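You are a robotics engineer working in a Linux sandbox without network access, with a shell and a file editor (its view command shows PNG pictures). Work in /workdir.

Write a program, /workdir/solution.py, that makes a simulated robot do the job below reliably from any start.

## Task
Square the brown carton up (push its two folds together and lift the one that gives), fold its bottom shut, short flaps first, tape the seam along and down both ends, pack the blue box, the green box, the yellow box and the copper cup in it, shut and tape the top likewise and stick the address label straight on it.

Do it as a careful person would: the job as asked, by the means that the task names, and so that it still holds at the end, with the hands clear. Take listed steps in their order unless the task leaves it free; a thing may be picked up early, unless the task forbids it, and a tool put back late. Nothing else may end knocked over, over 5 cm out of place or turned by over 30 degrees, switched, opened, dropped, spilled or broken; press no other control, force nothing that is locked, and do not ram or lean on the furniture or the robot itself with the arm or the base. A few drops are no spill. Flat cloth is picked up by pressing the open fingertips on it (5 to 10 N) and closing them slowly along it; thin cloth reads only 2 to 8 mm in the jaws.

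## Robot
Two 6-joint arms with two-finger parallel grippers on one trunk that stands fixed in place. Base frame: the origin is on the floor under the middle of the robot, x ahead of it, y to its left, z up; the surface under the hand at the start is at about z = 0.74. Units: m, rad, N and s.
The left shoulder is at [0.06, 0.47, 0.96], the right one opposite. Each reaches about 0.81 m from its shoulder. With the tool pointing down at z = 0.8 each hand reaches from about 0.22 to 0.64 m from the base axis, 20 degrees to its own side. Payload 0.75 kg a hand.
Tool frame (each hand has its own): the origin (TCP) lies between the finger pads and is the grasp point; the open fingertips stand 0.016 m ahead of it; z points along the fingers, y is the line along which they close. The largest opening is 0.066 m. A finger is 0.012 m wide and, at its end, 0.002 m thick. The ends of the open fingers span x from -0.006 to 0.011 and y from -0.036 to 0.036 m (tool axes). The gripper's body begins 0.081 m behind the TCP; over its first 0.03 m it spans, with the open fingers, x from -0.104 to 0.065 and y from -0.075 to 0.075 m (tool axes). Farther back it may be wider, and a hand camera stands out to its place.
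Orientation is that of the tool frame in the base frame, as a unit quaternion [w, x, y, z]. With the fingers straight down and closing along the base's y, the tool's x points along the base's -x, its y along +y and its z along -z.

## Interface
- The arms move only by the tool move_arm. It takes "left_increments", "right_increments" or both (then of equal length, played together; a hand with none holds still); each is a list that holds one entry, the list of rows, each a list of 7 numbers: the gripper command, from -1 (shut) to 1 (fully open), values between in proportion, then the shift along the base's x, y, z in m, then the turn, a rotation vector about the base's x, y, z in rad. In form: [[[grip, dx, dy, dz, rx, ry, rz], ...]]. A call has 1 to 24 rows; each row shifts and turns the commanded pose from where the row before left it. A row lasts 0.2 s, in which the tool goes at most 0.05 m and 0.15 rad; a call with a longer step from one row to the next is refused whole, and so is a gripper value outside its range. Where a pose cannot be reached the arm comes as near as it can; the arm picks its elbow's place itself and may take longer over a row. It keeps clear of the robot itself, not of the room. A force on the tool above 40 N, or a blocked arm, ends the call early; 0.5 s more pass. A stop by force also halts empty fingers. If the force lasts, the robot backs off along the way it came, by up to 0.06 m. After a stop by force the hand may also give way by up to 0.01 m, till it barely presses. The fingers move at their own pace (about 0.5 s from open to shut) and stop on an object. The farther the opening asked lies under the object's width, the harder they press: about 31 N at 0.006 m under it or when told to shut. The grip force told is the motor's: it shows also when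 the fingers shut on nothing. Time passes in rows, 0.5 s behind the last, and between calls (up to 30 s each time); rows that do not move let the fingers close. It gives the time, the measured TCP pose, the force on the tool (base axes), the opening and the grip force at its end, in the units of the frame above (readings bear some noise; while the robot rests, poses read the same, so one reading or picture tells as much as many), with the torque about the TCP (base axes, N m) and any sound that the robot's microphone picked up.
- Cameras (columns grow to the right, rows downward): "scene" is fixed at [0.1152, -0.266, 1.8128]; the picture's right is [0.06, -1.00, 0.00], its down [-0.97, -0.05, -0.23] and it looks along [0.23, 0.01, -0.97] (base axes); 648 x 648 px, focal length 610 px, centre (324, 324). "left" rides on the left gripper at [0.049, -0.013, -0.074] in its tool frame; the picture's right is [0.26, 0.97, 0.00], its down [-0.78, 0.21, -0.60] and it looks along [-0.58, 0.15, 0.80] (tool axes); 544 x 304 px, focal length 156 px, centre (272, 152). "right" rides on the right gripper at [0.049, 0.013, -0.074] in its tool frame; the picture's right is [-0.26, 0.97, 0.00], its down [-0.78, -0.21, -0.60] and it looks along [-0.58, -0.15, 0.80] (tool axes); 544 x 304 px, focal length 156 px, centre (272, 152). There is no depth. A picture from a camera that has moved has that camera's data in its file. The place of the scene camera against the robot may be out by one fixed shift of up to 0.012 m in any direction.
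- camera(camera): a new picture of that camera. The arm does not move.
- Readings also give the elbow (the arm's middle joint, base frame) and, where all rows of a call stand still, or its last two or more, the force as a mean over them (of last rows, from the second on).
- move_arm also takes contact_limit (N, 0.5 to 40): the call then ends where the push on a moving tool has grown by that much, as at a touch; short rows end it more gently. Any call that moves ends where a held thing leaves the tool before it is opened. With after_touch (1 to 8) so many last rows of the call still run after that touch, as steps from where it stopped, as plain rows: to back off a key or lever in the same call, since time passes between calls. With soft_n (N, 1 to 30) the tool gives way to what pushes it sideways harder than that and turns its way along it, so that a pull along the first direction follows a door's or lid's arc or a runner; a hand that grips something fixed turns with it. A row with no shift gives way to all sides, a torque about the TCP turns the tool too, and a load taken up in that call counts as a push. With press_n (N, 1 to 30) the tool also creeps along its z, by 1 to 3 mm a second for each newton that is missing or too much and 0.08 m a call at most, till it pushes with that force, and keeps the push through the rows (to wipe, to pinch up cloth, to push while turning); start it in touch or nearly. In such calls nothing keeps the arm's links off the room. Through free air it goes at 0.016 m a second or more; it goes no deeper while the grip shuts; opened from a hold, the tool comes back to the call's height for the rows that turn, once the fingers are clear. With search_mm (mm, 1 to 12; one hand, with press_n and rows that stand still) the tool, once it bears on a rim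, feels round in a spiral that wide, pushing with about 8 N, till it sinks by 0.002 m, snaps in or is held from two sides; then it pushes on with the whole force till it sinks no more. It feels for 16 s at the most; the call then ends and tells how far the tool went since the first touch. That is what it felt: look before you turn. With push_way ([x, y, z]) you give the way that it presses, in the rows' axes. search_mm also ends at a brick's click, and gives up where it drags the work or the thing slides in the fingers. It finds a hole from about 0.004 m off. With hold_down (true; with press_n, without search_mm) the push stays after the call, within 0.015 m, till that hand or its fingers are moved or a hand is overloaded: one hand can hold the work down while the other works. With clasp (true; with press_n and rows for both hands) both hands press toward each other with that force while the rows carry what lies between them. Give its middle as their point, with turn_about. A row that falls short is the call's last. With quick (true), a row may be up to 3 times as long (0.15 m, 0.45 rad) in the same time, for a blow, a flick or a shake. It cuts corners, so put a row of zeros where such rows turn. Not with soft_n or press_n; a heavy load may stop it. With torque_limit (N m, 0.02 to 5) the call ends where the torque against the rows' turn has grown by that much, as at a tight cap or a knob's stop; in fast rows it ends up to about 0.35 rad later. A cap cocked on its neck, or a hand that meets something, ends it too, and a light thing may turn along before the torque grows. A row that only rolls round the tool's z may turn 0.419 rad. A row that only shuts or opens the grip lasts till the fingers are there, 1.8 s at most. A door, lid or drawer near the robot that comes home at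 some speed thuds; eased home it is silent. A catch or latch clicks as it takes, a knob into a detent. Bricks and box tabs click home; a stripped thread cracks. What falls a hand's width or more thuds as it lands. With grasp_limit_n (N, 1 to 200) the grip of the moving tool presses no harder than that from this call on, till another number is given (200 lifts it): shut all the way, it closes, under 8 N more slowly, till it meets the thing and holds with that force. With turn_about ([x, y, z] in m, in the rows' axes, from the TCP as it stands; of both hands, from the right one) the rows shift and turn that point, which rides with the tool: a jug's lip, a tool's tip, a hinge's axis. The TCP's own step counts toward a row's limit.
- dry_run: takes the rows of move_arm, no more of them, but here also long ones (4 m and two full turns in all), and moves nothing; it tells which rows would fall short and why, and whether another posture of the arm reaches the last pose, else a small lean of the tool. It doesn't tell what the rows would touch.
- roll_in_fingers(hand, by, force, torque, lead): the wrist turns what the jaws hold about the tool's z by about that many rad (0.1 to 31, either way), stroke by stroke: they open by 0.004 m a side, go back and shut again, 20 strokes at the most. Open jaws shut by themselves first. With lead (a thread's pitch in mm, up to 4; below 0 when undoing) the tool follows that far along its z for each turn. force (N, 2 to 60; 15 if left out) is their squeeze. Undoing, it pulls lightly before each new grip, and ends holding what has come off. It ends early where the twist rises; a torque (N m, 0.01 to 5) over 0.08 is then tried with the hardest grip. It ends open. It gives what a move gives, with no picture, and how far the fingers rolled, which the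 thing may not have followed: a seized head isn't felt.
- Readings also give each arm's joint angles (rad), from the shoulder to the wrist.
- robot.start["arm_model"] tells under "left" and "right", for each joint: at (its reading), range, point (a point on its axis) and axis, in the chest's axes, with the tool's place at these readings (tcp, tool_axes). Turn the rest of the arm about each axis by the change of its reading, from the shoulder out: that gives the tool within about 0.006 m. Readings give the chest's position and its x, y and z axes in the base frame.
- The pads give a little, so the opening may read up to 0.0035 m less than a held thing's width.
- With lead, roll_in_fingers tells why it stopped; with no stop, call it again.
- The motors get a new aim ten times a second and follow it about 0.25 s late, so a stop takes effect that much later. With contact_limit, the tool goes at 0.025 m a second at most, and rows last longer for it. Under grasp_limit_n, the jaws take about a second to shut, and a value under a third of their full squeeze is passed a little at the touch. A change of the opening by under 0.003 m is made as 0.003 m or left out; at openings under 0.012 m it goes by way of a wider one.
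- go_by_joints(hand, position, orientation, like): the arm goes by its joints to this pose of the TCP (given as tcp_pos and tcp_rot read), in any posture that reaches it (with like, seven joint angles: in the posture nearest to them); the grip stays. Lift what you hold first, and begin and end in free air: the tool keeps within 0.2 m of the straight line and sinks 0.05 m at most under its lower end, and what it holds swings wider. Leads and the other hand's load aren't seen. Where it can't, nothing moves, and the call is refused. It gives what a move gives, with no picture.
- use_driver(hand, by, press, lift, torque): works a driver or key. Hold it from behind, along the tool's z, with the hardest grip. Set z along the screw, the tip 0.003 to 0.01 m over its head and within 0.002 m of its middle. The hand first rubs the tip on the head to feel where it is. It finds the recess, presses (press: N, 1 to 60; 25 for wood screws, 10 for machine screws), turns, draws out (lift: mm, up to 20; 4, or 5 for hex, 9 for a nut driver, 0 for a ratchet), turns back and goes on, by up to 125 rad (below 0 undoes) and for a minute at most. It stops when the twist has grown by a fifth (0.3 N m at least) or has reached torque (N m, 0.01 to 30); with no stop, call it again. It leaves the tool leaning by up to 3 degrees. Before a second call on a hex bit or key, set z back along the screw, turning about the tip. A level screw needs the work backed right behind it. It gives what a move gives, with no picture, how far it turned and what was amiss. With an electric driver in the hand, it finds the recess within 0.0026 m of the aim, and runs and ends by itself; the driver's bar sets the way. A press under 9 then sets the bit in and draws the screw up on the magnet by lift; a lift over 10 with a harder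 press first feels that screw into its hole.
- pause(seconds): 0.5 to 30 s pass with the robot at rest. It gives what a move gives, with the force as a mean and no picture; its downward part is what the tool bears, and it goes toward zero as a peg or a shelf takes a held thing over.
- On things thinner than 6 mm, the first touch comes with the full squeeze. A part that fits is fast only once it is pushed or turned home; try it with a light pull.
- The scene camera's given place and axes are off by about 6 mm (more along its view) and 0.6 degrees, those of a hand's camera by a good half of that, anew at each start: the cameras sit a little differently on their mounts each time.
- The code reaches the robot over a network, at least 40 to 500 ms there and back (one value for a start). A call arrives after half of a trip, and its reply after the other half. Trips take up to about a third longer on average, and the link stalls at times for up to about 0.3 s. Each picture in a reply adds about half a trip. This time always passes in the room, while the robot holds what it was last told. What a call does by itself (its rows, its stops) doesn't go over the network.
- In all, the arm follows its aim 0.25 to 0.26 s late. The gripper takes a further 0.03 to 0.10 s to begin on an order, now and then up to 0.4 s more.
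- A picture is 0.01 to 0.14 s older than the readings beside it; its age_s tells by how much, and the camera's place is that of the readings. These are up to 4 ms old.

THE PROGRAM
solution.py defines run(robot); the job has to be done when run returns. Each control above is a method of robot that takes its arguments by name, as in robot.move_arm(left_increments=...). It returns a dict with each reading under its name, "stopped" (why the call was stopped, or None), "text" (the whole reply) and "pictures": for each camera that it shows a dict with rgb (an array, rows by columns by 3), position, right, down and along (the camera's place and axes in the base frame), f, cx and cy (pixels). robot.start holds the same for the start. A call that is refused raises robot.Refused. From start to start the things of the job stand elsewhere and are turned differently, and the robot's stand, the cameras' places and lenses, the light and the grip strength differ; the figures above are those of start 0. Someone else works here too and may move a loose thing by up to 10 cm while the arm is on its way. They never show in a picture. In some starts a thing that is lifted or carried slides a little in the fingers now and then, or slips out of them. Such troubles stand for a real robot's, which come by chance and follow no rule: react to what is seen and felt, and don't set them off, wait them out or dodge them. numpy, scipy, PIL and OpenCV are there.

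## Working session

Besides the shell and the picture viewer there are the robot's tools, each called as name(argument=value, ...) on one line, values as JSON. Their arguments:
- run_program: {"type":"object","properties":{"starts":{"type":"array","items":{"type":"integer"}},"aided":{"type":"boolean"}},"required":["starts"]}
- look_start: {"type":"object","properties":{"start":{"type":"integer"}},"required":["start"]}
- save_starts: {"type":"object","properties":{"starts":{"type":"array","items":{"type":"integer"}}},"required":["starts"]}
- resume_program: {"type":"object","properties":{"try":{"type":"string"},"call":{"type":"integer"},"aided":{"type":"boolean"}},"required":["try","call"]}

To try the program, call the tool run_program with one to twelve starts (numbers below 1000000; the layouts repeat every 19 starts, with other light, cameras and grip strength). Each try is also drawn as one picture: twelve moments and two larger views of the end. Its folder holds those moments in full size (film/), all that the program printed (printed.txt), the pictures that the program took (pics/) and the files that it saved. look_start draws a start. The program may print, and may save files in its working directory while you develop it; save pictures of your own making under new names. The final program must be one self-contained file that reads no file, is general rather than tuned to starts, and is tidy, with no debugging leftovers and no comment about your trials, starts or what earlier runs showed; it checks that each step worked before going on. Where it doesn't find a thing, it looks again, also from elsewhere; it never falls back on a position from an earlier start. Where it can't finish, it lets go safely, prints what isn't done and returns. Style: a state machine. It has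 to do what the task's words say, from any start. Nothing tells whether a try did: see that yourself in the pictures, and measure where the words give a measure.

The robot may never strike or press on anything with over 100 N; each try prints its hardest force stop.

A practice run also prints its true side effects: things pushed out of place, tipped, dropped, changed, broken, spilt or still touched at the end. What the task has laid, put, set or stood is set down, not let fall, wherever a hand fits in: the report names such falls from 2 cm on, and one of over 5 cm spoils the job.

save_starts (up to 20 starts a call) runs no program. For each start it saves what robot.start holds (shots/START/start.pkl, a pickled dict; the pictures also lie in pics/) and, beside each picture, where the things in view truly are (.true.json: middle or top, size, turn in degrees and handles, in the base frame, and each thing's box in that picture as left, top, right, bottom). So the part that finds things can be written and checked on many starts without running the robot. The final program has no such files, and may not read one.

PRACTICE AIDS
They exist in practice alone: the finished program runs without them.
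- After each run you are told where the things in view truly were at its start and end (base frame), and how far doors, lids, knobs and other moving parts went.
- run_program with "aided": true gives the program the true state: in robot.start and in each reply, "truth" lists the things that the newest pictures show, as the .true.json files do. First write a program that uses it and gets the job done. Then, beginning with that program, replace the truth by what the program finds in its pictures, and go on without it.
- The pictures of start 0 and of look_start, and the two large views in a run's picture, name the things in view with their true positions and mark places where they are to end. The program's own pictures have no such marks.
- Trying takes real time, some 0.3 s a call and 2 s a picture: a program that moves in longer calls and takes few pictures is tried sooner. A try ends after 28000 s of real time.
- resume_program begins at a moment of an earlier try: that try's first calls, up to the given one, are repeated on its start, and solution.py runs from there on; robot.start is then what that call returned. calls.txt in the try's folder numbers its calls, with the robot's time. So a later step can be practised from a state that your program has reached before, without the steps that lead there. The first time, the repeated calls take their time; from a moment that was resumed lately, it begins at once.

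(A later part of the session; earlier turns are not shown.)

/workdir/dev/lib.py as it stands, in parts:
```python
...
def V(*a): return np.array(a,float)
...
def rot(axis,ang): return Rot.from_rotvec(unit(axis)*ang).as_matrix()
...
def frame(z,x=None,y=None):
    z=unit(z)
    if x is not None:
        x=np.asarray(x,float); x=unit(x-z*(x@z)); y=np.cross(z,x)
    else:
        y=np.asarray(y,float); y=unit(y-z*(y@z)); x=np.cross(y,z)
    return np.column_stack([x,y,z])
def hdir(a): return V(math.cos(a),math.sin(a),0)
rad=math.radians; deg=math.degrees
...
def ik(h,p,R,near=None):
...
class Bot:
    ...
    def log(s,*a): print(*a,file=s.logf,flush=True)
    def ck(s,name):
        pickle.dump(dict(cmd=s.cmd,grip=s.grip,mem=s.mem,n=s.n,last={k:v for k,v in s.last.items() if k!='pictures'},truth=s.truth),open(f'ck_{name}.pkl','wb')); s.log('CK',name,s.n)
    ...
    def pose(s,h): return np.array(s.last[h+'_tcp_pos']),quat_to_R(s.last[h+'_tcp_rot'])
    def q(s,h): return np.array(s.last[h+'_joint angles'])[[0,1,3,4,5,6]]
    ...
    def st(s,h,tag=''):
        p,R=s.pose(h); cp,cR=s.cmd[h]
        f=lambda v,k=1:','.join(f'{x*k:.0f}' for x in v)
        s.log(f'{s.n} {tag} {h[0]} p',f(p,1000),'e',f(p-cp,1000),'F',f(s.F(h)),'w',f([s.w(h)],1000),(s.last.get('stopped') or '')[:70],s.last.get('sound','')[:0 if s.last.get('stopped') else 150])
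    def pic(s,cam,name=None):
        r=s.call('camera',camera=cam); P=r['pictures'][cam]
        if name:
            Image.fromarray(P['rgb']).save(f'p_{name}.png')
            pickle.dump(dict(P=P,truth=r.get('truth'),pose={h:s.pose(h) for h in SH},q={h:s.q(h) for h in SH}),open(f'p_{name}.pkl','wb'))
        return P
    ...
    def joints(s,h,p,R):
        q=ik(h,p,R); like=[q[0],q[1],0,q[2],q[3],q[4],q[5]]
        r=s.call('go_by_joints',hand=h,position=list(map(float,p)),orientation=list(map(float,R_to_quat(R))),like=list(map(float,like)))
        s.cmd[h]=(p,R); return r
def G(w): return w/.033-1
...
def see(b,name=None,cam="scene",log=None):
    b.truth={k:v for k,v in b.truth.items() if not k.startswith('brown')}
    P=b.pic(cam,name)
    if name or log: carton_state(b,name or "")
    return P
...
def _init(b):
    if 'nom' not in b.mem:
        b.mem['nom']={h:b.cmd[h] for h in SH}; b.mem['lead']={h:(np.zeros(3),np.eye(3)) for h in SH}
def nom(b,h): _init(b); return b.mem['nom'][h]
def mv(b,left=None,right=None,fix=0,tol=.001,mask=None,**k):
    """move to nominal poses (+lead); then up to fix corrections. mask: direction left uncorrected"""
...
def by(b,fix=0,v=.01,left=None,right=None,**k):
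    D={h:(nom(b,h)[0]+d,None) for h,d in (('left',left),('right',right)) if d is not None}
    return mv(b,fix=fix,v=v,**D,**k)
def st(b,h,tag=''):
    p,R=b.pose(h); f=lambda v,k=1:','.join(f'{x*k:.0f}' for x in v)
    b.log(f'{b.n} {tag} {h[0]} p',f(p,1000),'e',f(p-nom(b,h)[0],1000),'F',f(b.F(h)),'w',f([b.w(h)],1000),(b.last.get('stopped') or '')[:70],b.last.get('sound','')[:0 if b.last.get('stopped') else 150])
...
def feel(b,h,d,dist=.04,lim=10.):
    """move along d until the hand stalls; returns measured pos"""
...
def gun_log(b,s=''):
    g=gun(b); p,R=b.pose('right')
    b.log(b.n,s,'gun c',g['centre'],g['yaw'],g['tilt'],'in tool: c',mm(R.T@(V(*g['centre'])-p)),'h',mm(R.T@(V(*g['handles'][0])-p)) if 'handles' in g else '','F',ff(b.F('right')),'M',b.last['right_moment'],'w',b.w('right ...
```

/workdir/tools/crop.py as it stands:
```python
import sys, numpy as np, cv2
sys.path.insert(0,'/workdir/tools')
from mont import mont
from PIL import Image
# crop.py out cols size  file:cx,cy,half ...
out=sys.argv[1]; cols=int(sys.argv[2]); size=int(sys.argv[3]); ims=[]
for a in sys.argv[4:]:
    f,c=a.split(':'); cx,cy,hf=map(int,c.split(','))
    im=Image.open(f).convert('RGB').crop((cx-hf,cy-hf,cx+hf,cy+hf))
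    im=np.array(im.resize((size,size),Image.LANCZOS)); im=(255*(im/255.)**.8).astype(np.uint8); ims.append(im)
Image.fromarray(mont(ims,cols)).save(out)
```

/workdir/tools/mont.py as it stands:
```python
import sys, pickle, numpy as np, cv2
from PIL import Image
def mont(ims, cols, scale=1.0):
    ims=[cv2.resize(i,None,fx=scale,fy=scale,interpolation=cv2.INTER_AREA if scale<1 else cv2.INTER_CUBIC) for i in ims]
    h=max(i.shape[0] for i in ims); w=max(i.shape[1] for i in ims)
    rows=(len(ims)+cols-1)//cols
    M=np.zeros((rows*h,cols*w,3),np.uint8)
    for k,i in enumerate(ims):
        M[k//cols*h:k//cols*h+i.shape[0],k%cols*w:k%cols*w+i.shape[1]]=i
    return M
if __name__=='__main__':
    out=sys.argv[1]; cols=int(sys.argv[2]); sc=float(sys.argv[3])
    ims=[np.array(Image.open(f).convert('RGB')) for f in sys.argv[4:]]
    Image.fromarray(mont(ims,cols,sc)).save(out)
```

```bash
cd /workdir; cd $(ls -d runs/*|tail -1); pwd; cat log.txt; ls film; python3 ../../tools/mont.py ../../view/a.png 3 1 p_r0.png p_r2.png p_r4.png p_r5.png p_r6.png p_r7.png
```

```text
/workdir/runs/025_start6
{'name': 'red tape gun', 'centre': [0.373, -0.613, 0.769], 'size': [0.307, 0.125, 0.058], 'yaw': 1.0, 'tilt': 0, 'foot_top_z': [0.74, 0.798], 'handles': [[0.279, -0.633, 0.769]]}
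159 shut gun c [0.373, -0.615, 0.769] 3.0 0 in tool: c -92.3,15.3,1.4 h 1.1,-3.9,1.2 F -0,-2,0 M [-0.04, -0.31, 0.0] w 0.0219 33.0  
161 lift15 gun c [0.37, -0.615, 0.802] 2.0 14 in tool: c -91.5,13.4,24.0 h -0.7,-4.5,2.4 F -1,-0,-10 M [-0.26, 0.06, 0.07] w 0.0219 33.3  
163 lift30 gun c [0.378, -0.617, 0.834] 1.0 29 in tool: c -84.5,11.8,47.1 h -2.1,-4.9,3.7 F 1,-1,-10 M [-0.3, 0.11, 0.11] w 0.0219 32.7  
165 lift45 gun c [0.397, -0.619, 0.858] 0.0 42 in tool: c -73.9,11.2,66.9 h -4.1,-4.0,5.4 F 1,-1,-10 M [-0.22, 0.06, 0.09] w 0.0219 32.8  
167 lift60 gun c [0.416, -0.622, 0.878] -3.0 59 in tool: c -52.7,9.9,90.2 h -5.4,-4.0,9.3 F -8,3,-5 M [-0.17, 0.01, 0.03] w 0.0219 32.9  
169 lift75 gun c [0.453, -0.619, 0.888] -5.0 65 in tool: c -45.9,10.5,94.6 h -5.3,-3.4,9.9 F -8,4,-7 M [-0.16, -0.01, -0.01] w 0.0216 33.3  
171 lift88 gun c [0.493, -0.621, 0.888] -5.0 65 in tool: c -45.0,10.6,95.7 h -5.4,-3.4,10.0 F -10,4,-7 M [-0.08, -0.01, 0.05] w 0.0216 32.7  
174 up gun c [0.495, -0.62, 0.921] -5.0 66 in tool: c -45.2,10.5,95.4 h -5.3,-3.2,10.2 F -6,2,-8 M [-0.11, 0.0, 0.0] w 0.0216 32.6  
{'name': 'red tape gun', 'centre': [0.495, -0.62, 0.921], 'size': [0.307, 0.125, 0.058], 'yaw': -5.0, 'tilt': 66, 'foot_top_z': [0.767, 1.076], 'handles': [[0.457, -0.634, 1.007]]}
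CK a 174
00_207s.png
01_207s.png
02_218s.png
03_218s.png
04_218s.png
05_230s.png
06_230s.png
07_237s.png
08_237s.png
09_237s.png
10_237s.png
11_237s.png
```

View /workdir/view/a.png

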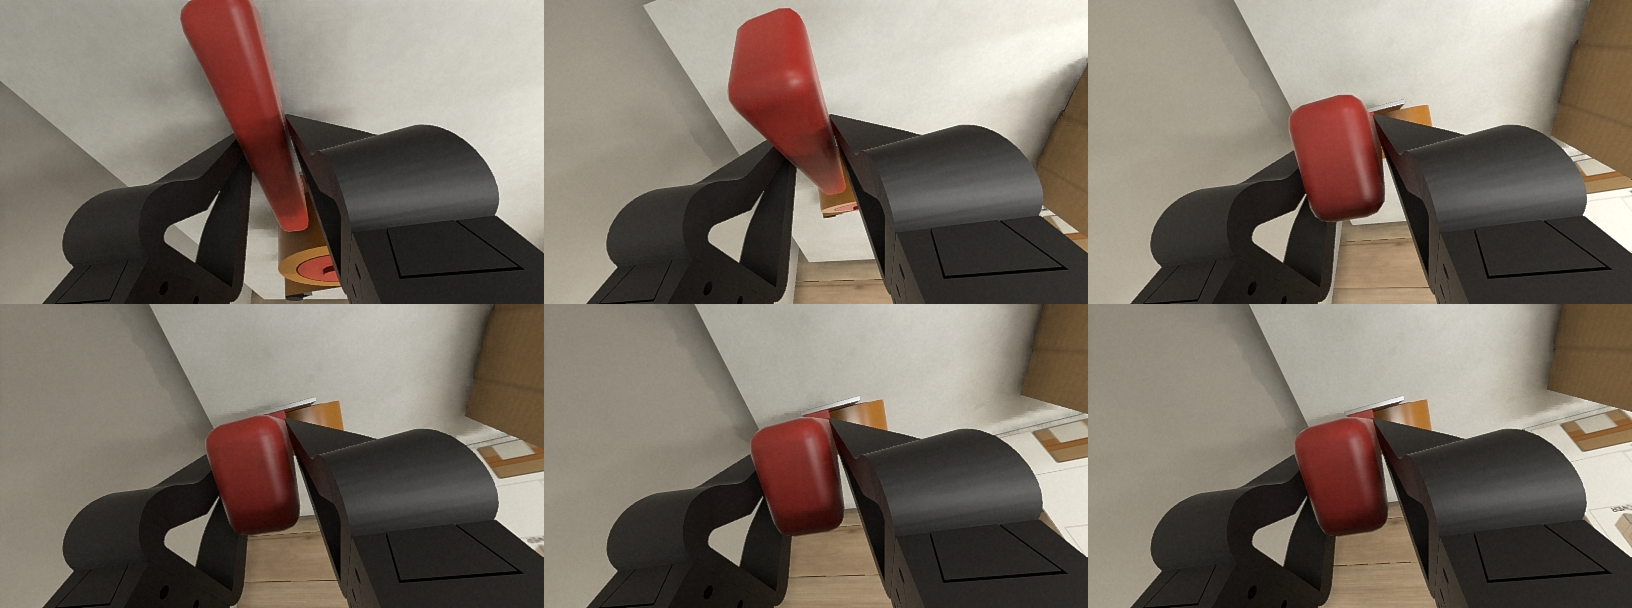

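```bash
cd /workdir
cat >> dev/lib.py <<'E'
def others(b,tag=''):
    known=('brown carton','blue box','green box','yellow box','copper cup','label feeder','red tape gun','address label')
    for n,t in b.truth.items():
        if not n.startswith(known): b.log(b.n,tag,t)
E
cat > solution.py <<'E'
import sys; sys.path.insert(0,'/workdir/dev')
from lib import *
def run(robot):
    b=Bot(robot,ck='/workdir/runs/025_start6/ck_a.pkl')
    t=rad(24); R=frame(V(0,math.sin(t),-math.cos(t)),x=Y)
    p=V(.45,-.52,1.05)
    mv(b,right=(p,R),v=.02,wv=.08,fix=2); b.pic('right'); gun_log(b,'turned'); b.log(b.q('right'))
    r=feel(b,'right',-Z,.08); st(b,'right'); b.pic('right','r0'); gun_log(b,'down'); b.ck('a')
    for i in range(4):
        by(b,right=-X*.03,v=.01); st(b,'right'); b.pic('right',f'r{i+1}'); gun_log(b,'roll'); others(b)
    b.ck('b')
    by(b,right=Z*.03); st(b,'right'); b.pic('right','r5'); gun_log(b,'up'); others(b); b.pic('scene','s');others(b)
E
```

```text
(no output)
```

resume_program(try="025_start6", call=174, aided=true)

```text
start 6: the program ran to its end; ended at 256 s after 18 calls; force stops 0; side effects: spares tape gun is still touched; picture: runs/026_start6/film.png
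truly, at the start (base frame, m): brown carton middle [0.404, -0.076, 0.742], turned -85.0 degrees; blue box middle [0.508, 0.161, 0.756], turned -2.0 degrees; brown carton inside top [0.359, -0.08, 0.818], turned -85.0 degrees; green box middle [0.279, 0.096, 0.754], turned -139.0 degrees; yellow box middle [0.394, 0.172, 0.752], turned 152.0 degrees; copper cup middle [0.222, 0.193, 0.761], turned -90.0 degrees; address label middle [0.4, 0.306, 0.815], turned -93.0 degrees; brown carton left bottom flap middle [0.316, -0.048, 0.748], turned to 0.0 degrees (shut 90.0, open 0.0); brown carton front bottom flap middle [0.315, -0.084, 0.742], turned to 0.0 degrees (shut 90.0, open 0.0); brown carton left wall middle [0.401, -0.041, 0.748], turned to 2.0 degrees (shut 90.0, open 0.0); label feeder middle [0.426, 0.305, 0.777], turned -93.0 degrees; brown carton back bottom flap middle [0.328, -0.233, 0.751], turned to 0.0 degrees (shut 90.0, open 0.0); brown carton back wall middle [0.416, -0.225, 0.751], turned to 178.0 degrees (shut 90.0, open 0.0); brown carton left top flap middle [0.486, -0.034, 0.748], turned to 0.0 degrees (shut 90.0, open 0.0); brown carton front top flap middle [0.492, -0.069, 0.742], turned to 0.0 degrees (shut 90.0, open 0.0); brown carton back top flap middle [0.505, -0.218, 0.751], turned to 0.0 degrees (shut 90.0, open 0.0)
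truly, at the end (base frame, m): brown carton middle [0.426, -0.205, 0.742], turned -78.0 degrees; blue box middle [0.508, 0.161, 0.756], turned -2.0 degrees; green box middle [0.279, 0.096, 0.754], turned -139.0 degrees; yellow box middle [0.394, 0.172, 0.752], turned 152.0 degrees; copper cup middle [0.222, 0.193, 0.761], turned -90.0 degrees; address label middle [0.4, 0.306, 0.815], turned -93.0 degrees; red tape gun middle [0.342, -0.527, 0.913], turned -79.0 degrees; label feeder middle [0.426, 0.305, 0.777], turned -93.0 degrees; brown carton left top flap middle [0.486, -0.076, 0.819], turned to -0.0 degrees (shut 90.0, open 0.0); brown carton left wall middle [0.403, -0.094, 0.819], turned to 91.5 degrees (shut 90.0, open 0.0); brown carton right bottom flap middle [0.366, -0.33, 0.819], turned to 0.0 degrees (shut 90.0, open 0.0); brown carton left bottom flap middle [0.32, -0.111, 0.819], turned to -0.0 degrees (shut 90.0, open 0.0); brown carton right wall middle [0.449, -0.313, 0.819], turned to 91.5 degrees (shut 90.0, open 0.0); brown carton back bottom flap middle [0.339, -0.219, 0.895], turned to 0.0 degrees (shut 90.0, open 0.0); brown carton back wall middle [0.426, -0.201, 0.895], turned to 88.5 degrees (shut 90.0, open 0.0); brown carton right top flap middle [0.532, -0.295, 0.819], turned to 0.0 degrees (shut 90.0, open 0.0)
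truly, parts that move: brown carton left bottom flap turns from 90 (shut) to 0 (open) degrees: 0 at the start, 0 to 0 on the way, -0 at the end; brown carton front bottom flap turns from 90 (shut) to 0 (open) degrees: 0 at the start, 0 to 0 on the way, 0 at the end; brown carton left wall turns from 90 (shut) to 0 (open) degrees: 2 at the start, 2 to 91.5 on the way, 91.5 at the end; brown carton back bottom flap turns from 90 (shut) to 0 (open) degrees: 0 at the start, 0 to 0 on the way, 0 at the end; brown carton back wall turns from 90 (shut) to 0 (open) degrees: 178 at the start, 88.5 to 178 on the way, 88.5 at the end; brown carton left top flap turns from 90 (shut) to 0 (open) degrees: 0 at the start, 0 to 0 on the way, -0 at the end; brown carton front top flap turns from 90 (shut) to 0 (open) degrees: 0 at the start, 0 to 0.1 on the way, 0.1 at the end; brown carton back top flap turns from 90 (shut) to 0 (open) degrees: 0 at the start, 0 to 0 on the way, 0 at the end
```

```bash
cd /workdir; cd $(ls -d runs/*|tail -1); pwd; cat log.txt; python3 -c "
from PIL import Image; print(Image.open('film.png').size, Image.open('film/'+sorted(__import__('os').listdir('film'))[-1]).size)"; cp film.png ../../view/a.png
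```

```text
/workdir/runs/026_start6
178 turned gun c [0.467, -0.527, 0.944] -64.0 88 in tool: c -50.5,17.2,94.9 h -9.7,-1.4,11.2 F 4,-1,-6 M [-0.11, -0.06, -0.1] w 0.0216 33.2  
[-0.326  0.171  1.44   0.401  1.66   1.257]
180  r p 449,-518,1002 e 0,0,6 F 7,-2,11 w 22  
181 down gun c [0.468, -0.527, 0.896] -51.0 87 in tool: c -51.7,14.8,94.3 h -9.1,-2.5,11.7 F 7,-2,11 M [0.01, 0.68, 0.14] w 0.0216 32.8  
CK a 181
182  r p 421,-516,1002 e 2,2,6 F 9,-2,12 w 22  
183 roll gun c [0.44, -0.525, 0.896] -45.0 88 in tool: c -52.3,14.2,94.1 h -10.2,-2.4,11.2 F 9,-2,12 M [0.08, 0.23, 0.09] w 0.0216 33.1  
183  {'name': 'leaflet', 'centre': [0.725, -0.08, 0.873], 'size': [0.42, 0.193, 0.265], 'yaw': -82.0, 'tilt': 0, 'foot_top_z': [0.74, 1.005]}
184  r p 392,-518,1003 e 3,1,6 F 9,-2,10 w 22  
185 roll gun c [0.411, -0.526, 0.896] -43.0 88 in tool: c -52.6,13.9,94.2 h -9.7,-3.3,10.4 F 9,-2,10 M [0.15, 0.12, 0.03] w 0.0216 32.9  
185  {'name': 'leaflet', 'centre': [0.725, -0.08, 0.873], 'size': [0.42, 0.193, 0.265], 'yaw': -82.0, 'tilt': 0, 'foot_top_z': [0.74, 1.005]}
186  r p 362,-517,1003 e 3,2,6 F 8,-2,9 w 22  
187 roll gun c [0.381, -0.526, 0.896] -45.0 87 in tool: c -52.9,13.4,94.1 h -10.4,-2.6,10.2 F 8,-2,9 M [0.05, -0.04, -0.07] w 0.0216 32.7  
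187  {'name': 'leaflet', 'centre': [0.725, -0.08, 0.873], 'size': [0.42, 0.193, 0.265], 'yaw': -82.0, 'tilt': 0, 'foot_top_z': [0.74, 1.005]}
188  r p 330,-518,1003 e 2,1,6 F 7,-2,6 w 22  
189 roll gun c [0.349, -0.528, 0.896] -48.0 87 in tool: c -53.8,13.2,93.7 h -10.6,-3.0,10.1 F 7,-2,6 M [-0.03, -0.18, -0.14] w 0.0216 32.9  
189  {'name': 'leaflet', 'centre': [0.725, -0.08, 0.873], 'size': [0.42, 0.193, 0.265], 'yaw': -82.0, 'tilt': 0, 'foot_top_z': [0.74, 1.005]}
CK b 189
190  r p 326,-518,1020 e -3,0,-6 F 1,0,-9 w 22  
191 up gun c [0.341, -0.527, 0.913] -81.0 88 in tool: c -53.0,13.3,94.1 h -10.3,-3.2,11.0 F 1,0,-9 M [-0.05, -0.12, -0.13] w 0.0216 33.0  
191  {'name': 'leaflet', 'centre': [0.725, -0.08, 0.873], 'size': [0.42, 0.193, 0.265], 'yaw': -82.0, 'tilt': 0, 'foot_top_z': [0.74, 1.005]}
192  {'name': 'leaflet', 'centre': [0.725, -0.08, 0.873], 'size': [0.42, 0.193, 0.265], 'yaw': -82.0, 'tilt': 0, 'foot_top_z': [0.74, 1.005]}
(1280, 1000) (640, 400)
```

View /workdir/view/a.png

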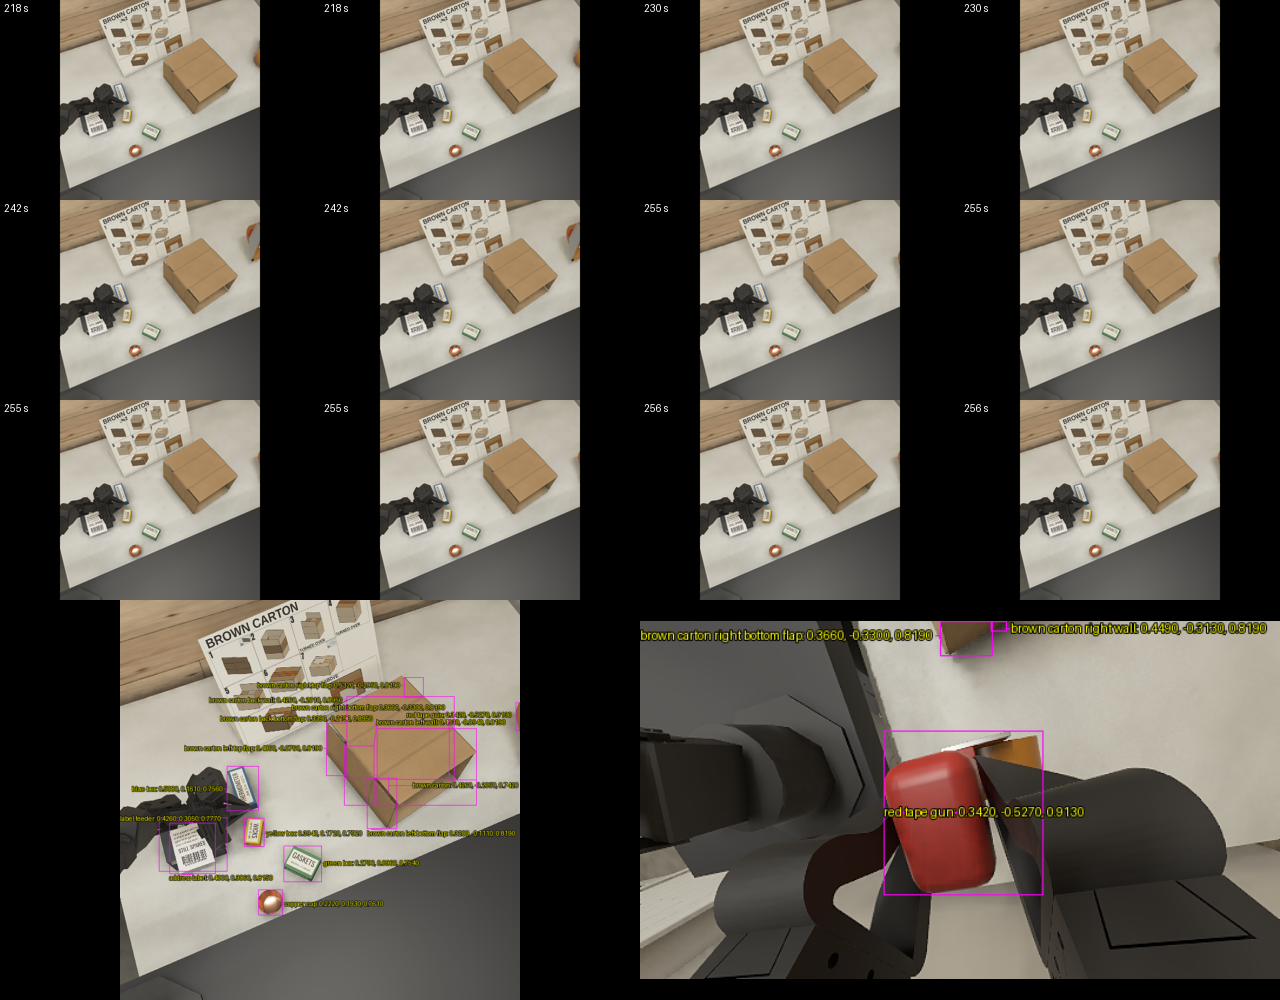

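```bash
cd /workdir
cat > solution.py <<'E'
import sys; sys.path.insert(0,'/workdir/dev')
from lib import *
def run(robot):
    b=Bot(robot,ck='/workdir/runs/025_start6/ck_a.pkl')
    t=rad(25); R=frame(V(0,math.sin(t),-math.cos(t)),x=Y)
    mv(b,right=(V(.42,-.52,1.19),R),v=.02,wv=.08)
    pl=V(.42,-.06,.97); RL=frame(-Y,x=Z); b.log(ik('left',pl,RL))
    mv(b,left=(V(.40,.05,1.05),None)); b.joints('left',pl,RL); b.mem['nom']['left']=b.cmd['left']; b.mem['lead']['left']=(np.zeros(3),np.eye(3))
    mv(b,right=(V(.52,-.23,1.19),R),fix=2); b.pic('left','l0'); b.pic('right'); gun_log(b,'over'); b.log(b.q('right'))
    r=feel(b,'right',-Z,.06); st(b,'right'); b.pic('left','l1'); b.pic('right'); gun_log(b,'down'); b.ck('a')
    for i in range(3):
        by(b,right=-X*.03,v=.01); st(b,'right'); b.pic('left',f'l{i+2}'); b.pic('right'); gun_log(b,'roll'); 
    b.ck('b')
    by(b,right=Z*.03); st(b,'right'); b.pic('left','l5'); gun_log(b,'up'); see(b,'s');others(b)
E
```

```text
(no output)
```

resume_program(try="025_start6", call=174, aided=true)

```text
start 6: the program ran to its end; ended at 263 s after 25 calls; force stops 0; side effects: spares tape gun is still touched; picture: runs/027_start6/film.png
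truly, at the start (base frame, m): brown carton middle [0.404, -0.076, 0.742], turned -85.0 degrees; blue box middle [0.508, 0.161, 0.756], turned -2.0 degrees; brown carton inside top [0.359, -0.08, 0.818], turned -85.0 degrees; green box middle [0.279, 0.096, 0.754], turned -139.0 degrees; yellow box middle [0.394, 0.172, 0.752], turned 152.0 degrees; copper cup middle [0.222, 0.193, 0.761], turned -90.0 degrees; address label middle [0.4, 0.306, 0.815], turned -93.0 degrees; brown carton left bottom flap middle [0.316, -0.048, 0.748], turned to 0.0 degrees (shut 90.0, open 0.0); brown carton front bottom flap middle [0.315, -0.084, 0.742], turned to 0.0 degrees (shut 90.0, open 0.0); brown carton left wall middle [0.401, -0.041, 0.748], turned to 2.0 degrees (shut 90.0, open 0.0); label feeder middle [0.426, 0.305, 0.777], turned -93.0 degrees; brown carton back bottom flap middle [0.328, -0.233, 0.751], turned to 0.0 degrees (shut 90.0, open 0.0); brown carton back wall middle [0.416, -0.225, 0.751], turned to 178.0 degrees (shut 90.0, open 0.0); brown carton left top flap middle [0.486, -0.034, 0.748], turned to 0.0 degrees (shut 90.0, open 0.0); brown carton front top flap middle [0.492, -0.069, 0.742], turned to 0.0 degrees (shut 90.0, open 0.0); brown carton back top flap middle [0.505, -0.218, 0.751], turned to 0.0 degrees (shut 90.0, open 0.0)
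truly, at the end (base frame, m): blue box middle [0.508, 0.161, 0.756], turned -2.0 degrees; green box middle [0.279, 0.096, 0.754], turned -139.0 degrees; yellow box middle [0.394, 0.172, 0.752], turned 152.0 degrees; copper cup middle [0.222, 0.193, 0.761], turned -90.0 degrees; address label middle [0.4, 0.306, 0.815], turned -93.0 degrees; brown carton back wall middle [0.405, -0.128, 0.882], turned to 65.8 degrees (shut 90.0, open 0.0); brown carton back top flap middle [0.493, -0.115, 0.882], turned to 0.0 degrees (shut 90.0, open 0.0); red tape gun middle [0.423, -0.3, 1.028], turned 92.0 degrees; brown carton left wall middle [0.394, -0.048, 0.811], turned to 114.2 degrees (shut 90.0, open 0.0); brown carton left top flap middle [0.478, -0.036, 0.811], turned to -0.0 degrees (shut 90.0, open 0.0); brown carton back bottom flap middle [0.317, -0.14, 0.882], turned to 0.0 degrees (shut 90.0, open 0.0); brown carton left bottom flap middle [0.31, -0.06, 0.811], turned to -0.0 degrees (shut 90.0, open 0.0); brown carton right wall middle [0.425, -0.269, 0.813], turned to 114.2 degrees (shut 90.0, open 0.0); brown carton front top flap middle [0.502, -0.176, 0.742], turned to 0.1 degrees (shut 90.0, open 0.0); brown carton right top flap middle [0.509, -0.257, 0.813], turned to 0.0 degrees (shut 90.0, open 0.0); brown carton front bottom flap middle [0.326, -0.201, 0.743], turned to 1.2 degrees (shut 90.0, open 0.0)
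truly, parts that move: brown carton left bottom flap turns from 90 (shut) to 0 (open) degrees: 0 at the start, 0 to 0 on the way, -0 at the end; brown carton front bottom flap turns from 90 (shut) to 0 (open) degrees: 0 at the start, 0 to 1.3 on the way, 1.2 at the end; brown carton left wall turns from 90 (shut) to 0 (open) degrees: 2 at the start, 2 to 117.1 on the way, 114.2 at the end; brown carton back bottom flap turns from 90 (shut) to 0 (open) degrees: 0 at the start, 0 to 0 on the way, 0 at the end; brown carton back wall turns from 90 (shut) to 0 (open) degrees: 178 at the start, 62.9 to 178 on the way, 65.8 at the end; brown carton left top flap turns from 90 (shut) to 0 (open) degrees: 0 at the start, 0 to 0 on the way, -0 at the end; brown carton front top flap turns from 90 (shut) to 0 (open) degrees: 0 at the start, 0 to 0.1 on the way, 0.1 at the end; brown carton back top flap turns from 90 (shut) to 0 (open) degrees: 0 at the start, 0 to 0 on the way, 0 at the end
```

```bash
cd /workdir; cd $(ls -d runs/*|tail -1); pwd; cat log.txt; python3 ../../tools/mont.py ../../view/a.png 3 1 p_l?.png
```

```text
/workdir/runs/027_start6
[ 0.7419  0.7282  1.4623 -1.0816 -0.9883 -2.3399]
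182 over gun c [0.52, -0.305, 1.061] -169.0 90 in tool: c -44.7,17.1,99.0 h -5.0,-1.4,14.3 F 15,3,4 M [-0.12, 0.23, 0.05] w 0.0216 33.0  
[0.18  0.564 0.405 0.489 2.063 2.016]
185  r p 500,-308,1097 e 5,-2,-16 F 16,2,2 w 22  
187 down gun c [0.514, -0.299, 0.989] 105.0 95 in tool: c -36.6,16.9,101.5 h -5.1,-1.0,13.1 F 16,2,2 M [-0.13, 0.33, 0.1] w 0.0216 33.5  
CK a 187
188  r p 469,-309,1100 e 4,-4,-13 F 14,2,2 w 22  
190 roll gun c [0.484, -0.301, 0.993] 102.0 95 in tool: c -37.2,17.6,100.5 h -6.1,-1.0,13.0 F 14,2,2 M [-0.07, 0.3, 0.12] w 0.0216 33.1  
191  r p 439,-309,1101 e 4,-4,-12 F 12,2,2 w 22  
193 roll gun c [0.454, -0.301, 0.994] 100.0 95 in tool: c -37.1,17.3,100.7 h -5.9,-1.0,13.2 F 12,2,2 M [-0.1, 0.27, 0.08] w 0.0216 33.3  
194  r p 410,-308,1105 e 4,-3,-8 F 11,2,2 w 22  
196 roll gun c [0.425, -0.3, 0.997] 97.0 95 in tool: c -37.7,17.1,101.1 h -5.8,-0.7,12.6 F 11,2,2 M [-0.12, 0.3, 0.15] w 0.0216 33.3  
CK b 196
197  r p 407,-308,1135 e 1,-3,-8 F -3,-3,-10 w 22  
198 up gun c [0.423, -0.3, 1.028] 92.0 95 in tool: c -36.6,17.5,100.3 h -5.2,-0.6,12.6 F -3,-3,-10 M [-0.03, -0.14, -0.08] w 0.0216 33.1  
199 s kw=66 fbf=1 ftf=0 kbf=0 ktf=0 lbf=-0 ltf=-0 lw=114 rtf=0 rw=114
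199  {'name': 'leaflet', 'centre': [0.725, -0.08, 0.873], 'size': [0.42, 0.193, 0.265], 'yaw': -82.0, 'tilt': 0, 'foot_top_z': [0.74, 1.005]}
```

View /workdir/view/a.png

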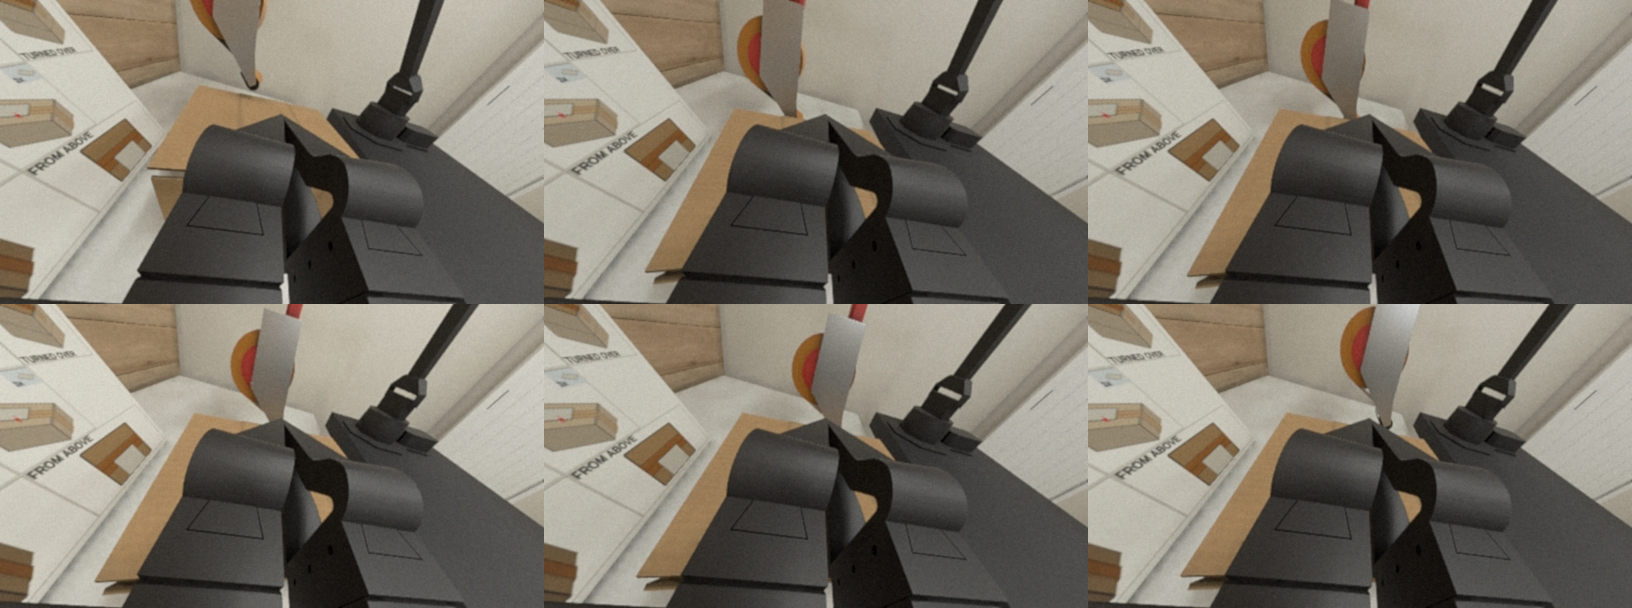

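```bash
cd /workdir
cat >> dev/lib.py <<'E'
def jn(b,h,p,R):
    _init(b); b.joints(h,p,R); b.mem['nom'][h]=(p,R); b.mem['lead'][h]=(np.zeros(3),np.eye(3))
E
cat > solution.py <<'E'
import sys; sys.path.insert(0,'/workdir/dev')
from lib import *
def run(robot):
    b=Bot(robot,ck='/workdir/runs/014_start6/ck_0.pkl')
    C=V(.373,-.613,.769); a=hdir(rad(1)); s=np.cross(Z,a)
    R=frame(-Z,x=-a); p=C-a*.092-s*.0163
    mv(b,right=(b.pose('right')[0]*V(1,1,0)+Z*.92,None,G(.05))); mv(b,right=(p+Z*.1,R),fix=1)
    mv(b,right=(p,R),v=.015,fix=2)
    mv(b,right=(None,None,-1),hold=3); b.pic('right'); gun_log(b,'shut')
    mv(b,right=[(p+Z*.12,R),(p+Z*.29+X*.1,R)],v=.015); b.pic('right'); gun_log(b,'up')
    t=rad(25); R=frame(V(0,math.sin(t),-math.cos(t)),x=Y)
    mv(b,right=(V(.42,-.45,1.07),R),v=.02,wv=.08)
    pl=V(.42,-.04,.86); RL=frame(V(0,-1,-.0),x=Z)
    mv(b,left=(V(.40,.05,1.0),None,1)); jn(b,'left',pl+Z*.1,RL);mv(b,left=(pl+Z*.04,RL))
    mv(b,right=(V(.50,-.22,1.06),R),fix=2); b.pic('left','l0'); b.pic('right'); gun_log(b,'over'); b.log(b.q('right')); b.ck('a')
    r=feel(b,'right',-Z,.06); st(b,'right'); b.pic('left','l1'); b.pic('right'); gun_log(b,'down'); 
    for i in range(3):
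        by(b,right=-X*.03,v=.01); st(b,'right'); b.pic('left',f'l{i+2}'); b.pic('right'); gun_log(b,'roll'); 
    b.ck('b')
    by(b,right=Z*.03); st(b,'right'); b.pic('left','l5'); gun_log(b,'up'); see(b,'s');others(b)
E
```

```text
(no output)
```

resume_program(try="014_start6", call=6, aided=true)

```text
start 6: the program ran to its end; ended at 51 s after 35 calls; force stops 0; side effects: spares tape gun is still touched; picture: runs/028_start6/film.png
truly, at the start (base frame, m): brown carton middle [0.404, -0.076, 0.742], turned -85.0 degrees; blue box middle [0.508, 0.161, 0.756], turned -2.0 degrees; brown carton inside top [0.359, -0.08, 0.818], turned -85.0 degrees; green box middle [0.279, 0.096, 0.754], turned -139.0 degrees; yellow box middle [0.394, 0.172, 0.752], turned 152.0 degrees; copper cup middle [0.222, 0.193, 0.761], turned -90.0 degrees; address label middle [0.4, 0.306, 0.815], turned -93.0 degrees; brown carton left bottom flap middle [0.316, -0.048, 0.748], turned to 0.0 degrees (shut 90.0, open 0.0); brown carton front bottom flap middle [0.315, -0.084, 0.742], turned to 0.0 degrees (shut 90.0, open 0.0); brown carton left wall middle [0.401, -0.041, 0.748], turned to 2.0 degrees (shut 90.0, open 0.0); label feeder middle [0.426, 0.305, 0.777], turned -93.0 degrees; brown carton back bottom flap middle [0.328, -0.233, 0.751], turned to 0.0 degrees (shut 90.0, open 0.0); brown carton back wall middle [0.416, -0.225, 0.751], turned to 178.0 degrees (shut 90.0, open 0.0); brown carton left top flap middle [0.486, -0.034, 0.748], turned to 0.0 degrees (shut 90.0, open 0.0); brown carton front top flap middle [0.492, -0.069, 0.742], turned to 0.0 degrees (shut 90.0, open 0.0); brown carton back top flap middle [0.505, -0.218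, 0.751], turned to 0.0 degrees (shut 90.0, open 0.0)
truly, at the end (base frame, m): brown carton middle [0.404, -0.076, 0.742], turned -85.0 degrees; blue box middle [0.508, 0.161, 0.756], turned -2.0 degrees; brown carton inside top [0.359, -0.08, 0.818], turned -85.0 degrees; green box middle [0.279, 0.096, 0.754], turned -139.0 degrees; yellow box middle [0.394, 0.172, 0.752], turned 152.0 degrees; copper cup middle [0.222, 0.193, 0.761], turned -90.0 degrees; address label middle [0.4, 0.306, 0.815], turned -93.0 degrees; red tape gun middle [0.426, -0.218, 0.922], turned 79.0 degrees; brown carton left wall middle [0.401, -0.041, 0.748], turned to 2.0 degrees (shut 90.0, open 0.0); brown carton left top flap middle [0.486, -0.034, 0.748], turned to 0.0 degrees (shut 90.0, open 0.0); brown carton front top flap middle [0.492, -0.069, 0.742], turned to 0.0 degrees (shut 90.0, open 0.0); brown carton left bottom flap middle [0.316, -0.048, 0.748], turned to 0.0 degrees (shut 90.0, open 0.0); brown carton front bottom flap middle [0.315, -0.084, 0.742], turned to -0.0 degrees (shut 90.0, open 0.0); brown carton back wall middle [0.416, -0.225, 0.751], turned to 178.0 degrees (shut 90.0, open 0.0); brown carton back top flap middle [0.505, -0.218, 0.751], turned to 0.3 degrees (shut 90.0, open 0.0); brown carton back bottom flap middle [0.328, -0.233, 0.751], turned to 0.0 degrees (shut 90.0, open 0.0)
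truly, parts that move: brown carton left bottom flap turns from 90 (shut) to 0 (open) degrees: 0 at the start, 0 to 0 on the way, 0 at the end; brown carton front bottom flap turns from 90 (shut) to 0 (open) degrees: 0 at the start, 0 to 0 on the way, -0 at the end; brown carton left wall turns from 90 (shut) to 0 (open) degrees: 2 at the start, 2 to 2 on the way, 2 at the end; brown carton back bottom flap turns from 90 (shut) to 0 (open) degrees: 0 at the start, 0 to 0 on the way, 0 at the end; brown carton back wall turns from 90 (shut) to 0 (open) degrees: 178 at the start, 178 to 178 on the way, 178 at the end; brown carton left top flap turns from 90 (shut) to 0 (open) degrees: 0 at the start, 0 to 0 on the way, 0 at the end; brown carton front top flap turns from 90 (shut) to 0 (open) degrees: 0 at the start, 0 to 0 on the way, 0 at the end; brown carton back top flap turns from 90 (shut) to 0 (open) degrees: 0 at the start, 0 to 0.3 on the way, 0.3 at the end
```

```bash
cd /workdir; cd $(ls -d runs/*|tail -1); pwd; cat log.txt; python3 ../../tools/crop.py ../../view/a.png 3 500 p_l0.png:272,100,100 p_l1.png:272,100,100 p_l2.png:272,100,100 p_l4.png:272,100,100 p_l5.png:272,100,100 p_s.png:450,300,150
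```

```text
/workdir/runs/028_start6
14 shut gun c [0.373, -0.614, 0.769] 2.0 0 in tool: c -92.2,15.2,-0.7 h 1.2,-4.0,-0.5 F -4,3,3 M [-0.1, -0.22, 0.04] w 0.0216 33.2  
16 up gun c [0.419, -0.621, 0.952] -5.0 72 in tool: c -38.3,9.5,99.0 h -7.6,-4.1,10.3 F -8,4,-9 M [-0.2, -0.02, 0.03] w 0.0216 33.4  
25 over gun c [0.518, -0.211, 0.946] 86.0 96 in tool: c -36.2,18.2,98.1 h -5.3,-1.5,10.2 F 10,4,-5 M [-0.09, 0.06, -0.05] w 0.0216 33.0  
[0.358 0.419 1.08  0.414 1.506 1.932]
CK a 25
27  r p 499,-220,1013 e 1,1,6 F 10,3,11 w 22  
29 down gun c [0.517, -0.213, 0.906] 80.0 95 in tool: c -42.1,15.6,99.2 h -7.5,-1.5,12.1 F 10,3,11 M [-0.22, 0.75, 0.14] w 0.0219 32.6  
30  r p 472,-222,1014 e 3,-1,6 F 10,3,10 w 22  
32 roll gun c [0.492, -0.215, 0.907] 65.0 95 in tool: c -41.9,16.9,98.8 h -7.0,-1.1,11.5 F 10,3,10 M [-0.09, 0.23, 0.11] w 0.0216 33.4  
33  r p 442,-221,1014 e 4,-1,6 F 10,2,9 w 22  
35 roll gun c [0.463, -0.214, 0.908] 63.0 95 in tool: c -41.2,17.0,98.3 h -7.7,-0.8,11.4 F 10,2,9 M [-0.2, 0.22, 0.12] w 0.0216 32.6  
36  r p 413,-221,1014 e 5,-0,6 F 8,2,8 w 22  
38 roll gun c [0.434, -0.214, 0.908] 64.0 95 in tool: c -41.4,17.5,98.4 h -7.9,-1.3,11.4 F 8,2,8 M [-0.18, 0.27, 0.15] w 0.0216 33.0  
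CK b 38
39  r p 408,-222,1028 e 0,-2,-10 F -2,-1,-10 w 22  
40 up gun c [0.426, -0.218, 0.922] 80.0 94 in tool: c -41.3,17.5,97.7 h -7.1,-0.4,11.0 F -2,-1,-10 M [0.1, -0.09, -0.1] w 0.0216 32.9  
41 s c[0.404, -0.076, 0.742] yaw-85.0 tilt0 fbf=-0 ftf=0 kbf=0 ktf=0 kw=178 lbf=0 ltf=0 lw=2
```

View /workdir/view/a.png

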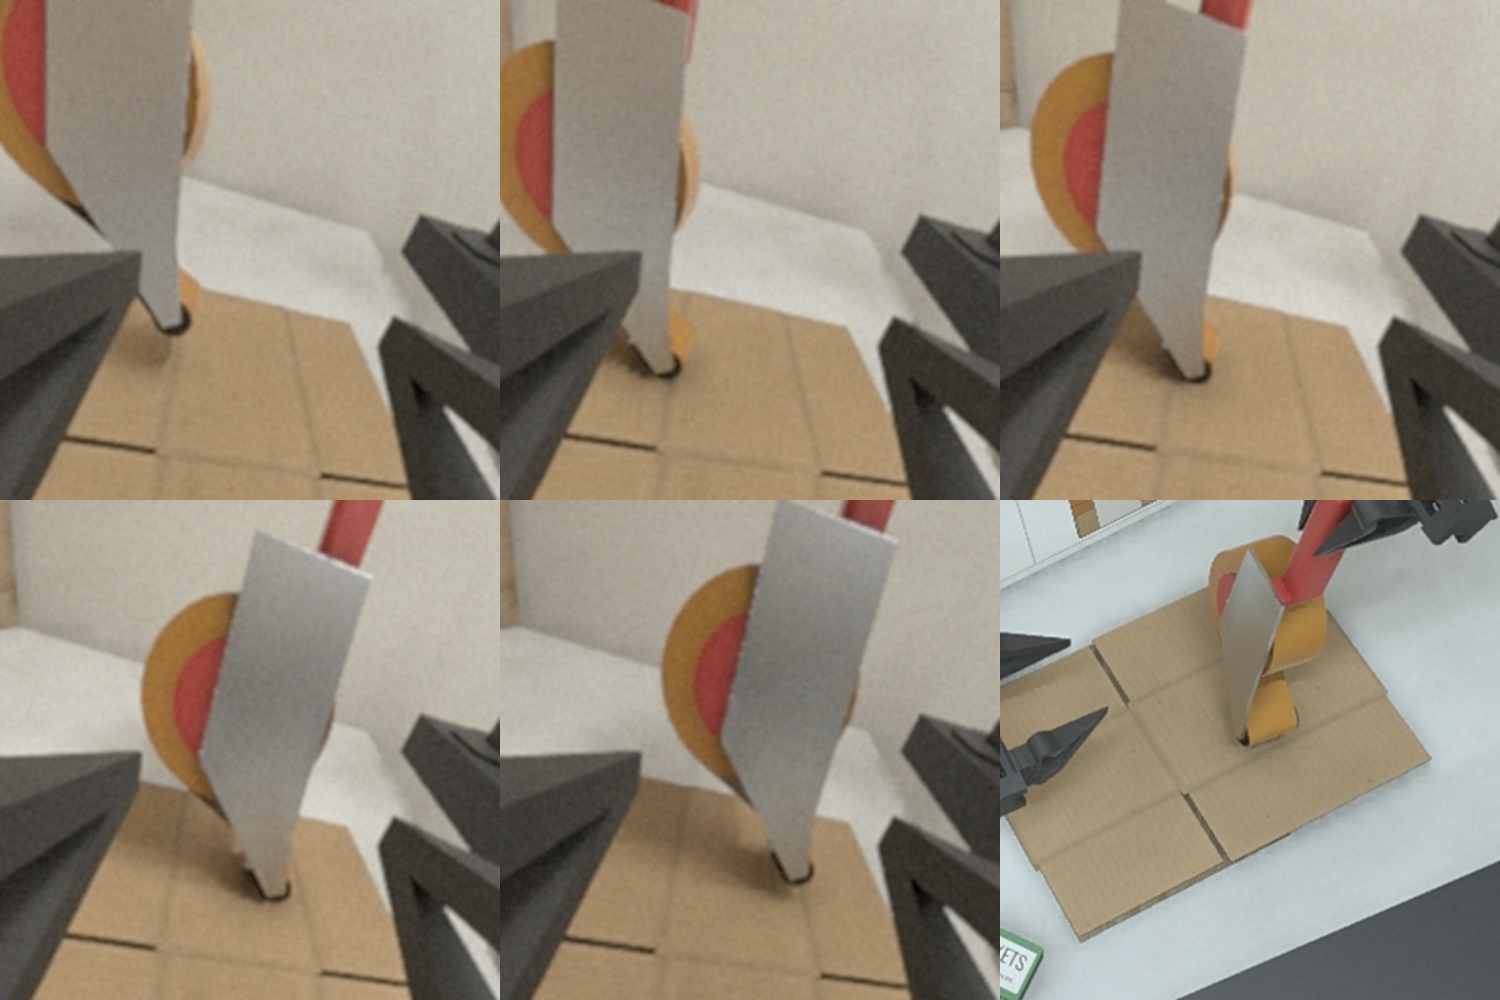

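```bash
cd /workdir
cat > solution.py <<'E'
import sys; sys.path.insert(0,'/workdir/dev')
from lib import *
def run(robot):
    b=Bot(robot,ck='/workdir/runs/028_start6/ck_a.pkl')
    p,R=nom(b,'right'); R=rot(X,rad(-5))@R
    N=V(-.034,0,-.247); Nt=R.T@N
    def pose(n,RR): return n-RR@Nt,RR
    mv(b,left=(V(.40,-.09,.86),frame(V(0,-1,.15),x=Z)),right=pose(V(.42,-.22,.85),R))
    mv(b,right=pose(V(.41,-.14,.87),R),fix=1); b.pic('left','l0'); b.pic('right'); gun_log(b)
    for i,a in enumerate((50,90,-60)):
        mv(b,right=pose(V(.41,-.14,.87),rot(Z,rad(a))@R),fix=1); b.pic('left',f'l{i+1}'); st(b,'right')
E
```

```text
(no output)
```

resume_program(try="028_start6", call=25, aided=true)

```text
start 6: the program ran to its end; ended at 53 s after 14 calls; force stops 0; side effects: spares tape gun is still touched; spares carton left is still touched; picture: runs/029_start6/film.png
truly, at the start (base frame, m): brown carton middle [0.404, -0.076, 0.742], turned -85.0 degrees; blue box middle [0.508, 0.161, 0.756], turned -2.0 degrees; brown carton inside top [0.359, -0.08, 0.818], turned -85.0 degrees; green box middle [0.279, 0.096, 0.754], turned -139.0 degrees; yellow box middle [0.394, 0.172, 0.752], turned 152.0 degrees; copper cup middle [0.222, 0.193, 0.761], turned -90.0 degrees; address label middle [0.4, 0.306, 0.815], turned -93.0 degrees; brown carton left bottom flap middle [0.316, -0.048, 0.748], turned to 0.0 degrees (shut 90.0, open 0.0); brown carton front bottom flap middle [0.315, -0.084, 0.742], turned to 0.0 degrees (shut 90.0, open 0.0); brown carton left wall middle [0.401, -0.041, 0.748], turned to 2.0 degrees (shut 90.0, open 0.0); label feeder middle [0.426, 0.305, 0.777], turned -93.0 degrees; brown carton back bottom flap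 middle [0.328, -0.233, 0.751], turned to 0.0 degrees (shut 90.0, open 0.0); brown carton back wall middle [0.416, -0.225, 0.751], turned to 178.0 degrees (shut 90.0, open 0.0); brown carton left top flap middle [0.486, -0.034, 0.748], turned to 0.0 degrees (shut 90.0, open 0.0); brown carton front top flap middle [0.492, -0.069, 0.742], turned to 0.0 degrees (shut 90.0, open 0.0); brown carton back top flap middle [0.505, -0.218, 0.751], turned to 0.0 degrees (shut 90.0, open 0.0)
truly, at the end (base frame, m): blue box middle [0.508, 0.161, 0.756], turned -2.0 degrees; brown carton inside top [0.359, -0.107, 0.818], turned -87.0 degrees; green box middle [0.279, 0.096, 0.754], turned -139.0 degrees; yellow box middle [0.394, 0.172, 0.752], turned 152.0 degrees; copper cup middle [0.222, 0.193, 0.761], turned -90.0 degrees; address label middle [0.4, 0.306, 0.815], turned -93.0 degrees; brown carton left wall middle [0.402, -0.07, 0.748], turned to 2.0 degrees (shut 90.0, open 0.0); red tape gun middle [0.457, -0.174, 0.995], turned -55.0 degrees; brown carton left top flap middle [0.487, -0.066, 0.748], turned to 0.0 degrees (shut 90.0, open 0.0); brown carton front top flap middle [0.492, -0.101, 0.742], turned to 0.1 degrees (shut 90.0, open 0.0); brown carton left bottom flap middle [0.317, -0.074, 0.748], turned to 0.0 degrees (shut 90.0, open 0.0); brown carton front bottom flap middle [0.315, -0.11, 0.742], turned to 0.0 degrees (shut 90.0, open 0.0); brown carton back wall middle [0.411, -0.255, 0.751], turned to 178.0 degrees (shut 90.0, open 0.0); brown carton back top flap middle [0.499, -0.251, 0.751], turned to 0.0 degrees (shut 90.0, open 0.0); brown carton back bottom flap middle [0.322, -0.259, 0.751], turned to 0.0 degrees (shut 90.0, open 0.0); leaflet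 middle [0.725, -0.08, 0.873], turned -82.0 degrees
truly, parts that move: brown carton left bottom flap turns from 90 (shut) to 0 (open) degrees: 0 at the start, 0 to 0 on the way, 0 at the end; brown carton front bottom flap turns from 90 (shut) to 0 (open) degrees: 0 at the start, 0 to 0 on the way, 0 at the end; brown carton left wall turns from 90 (shut) to 0 (open) degrees: 2 at the start, 2 to 2 on the way, 2 at the end; brown carton back bottom flap turns from 90 (shut) to 0 (open) degrees: 0 at the start, 0 to 0 on the way, 0 at the end; brown carton back wall turns from 90 (shut) to 0 (open) degrees: 178 at the start, 178 to 178 on the way, 178 at the end; brown carton left top flap turns from 90 (shut) to 0 (open) degrees: 0 at the start, 0 to 0 on the way, 0 at the end; brown carton front top flap turns from 90 (shut) to 0 (open) degrees: 0 at the start, 0 to 0.1 on the way, 0.1 at the end; brown carton back top flap turns from 90 (shut) to 0 (open) degrees: 0 at the start, 0 to 0 on the way, 0 at the end
```

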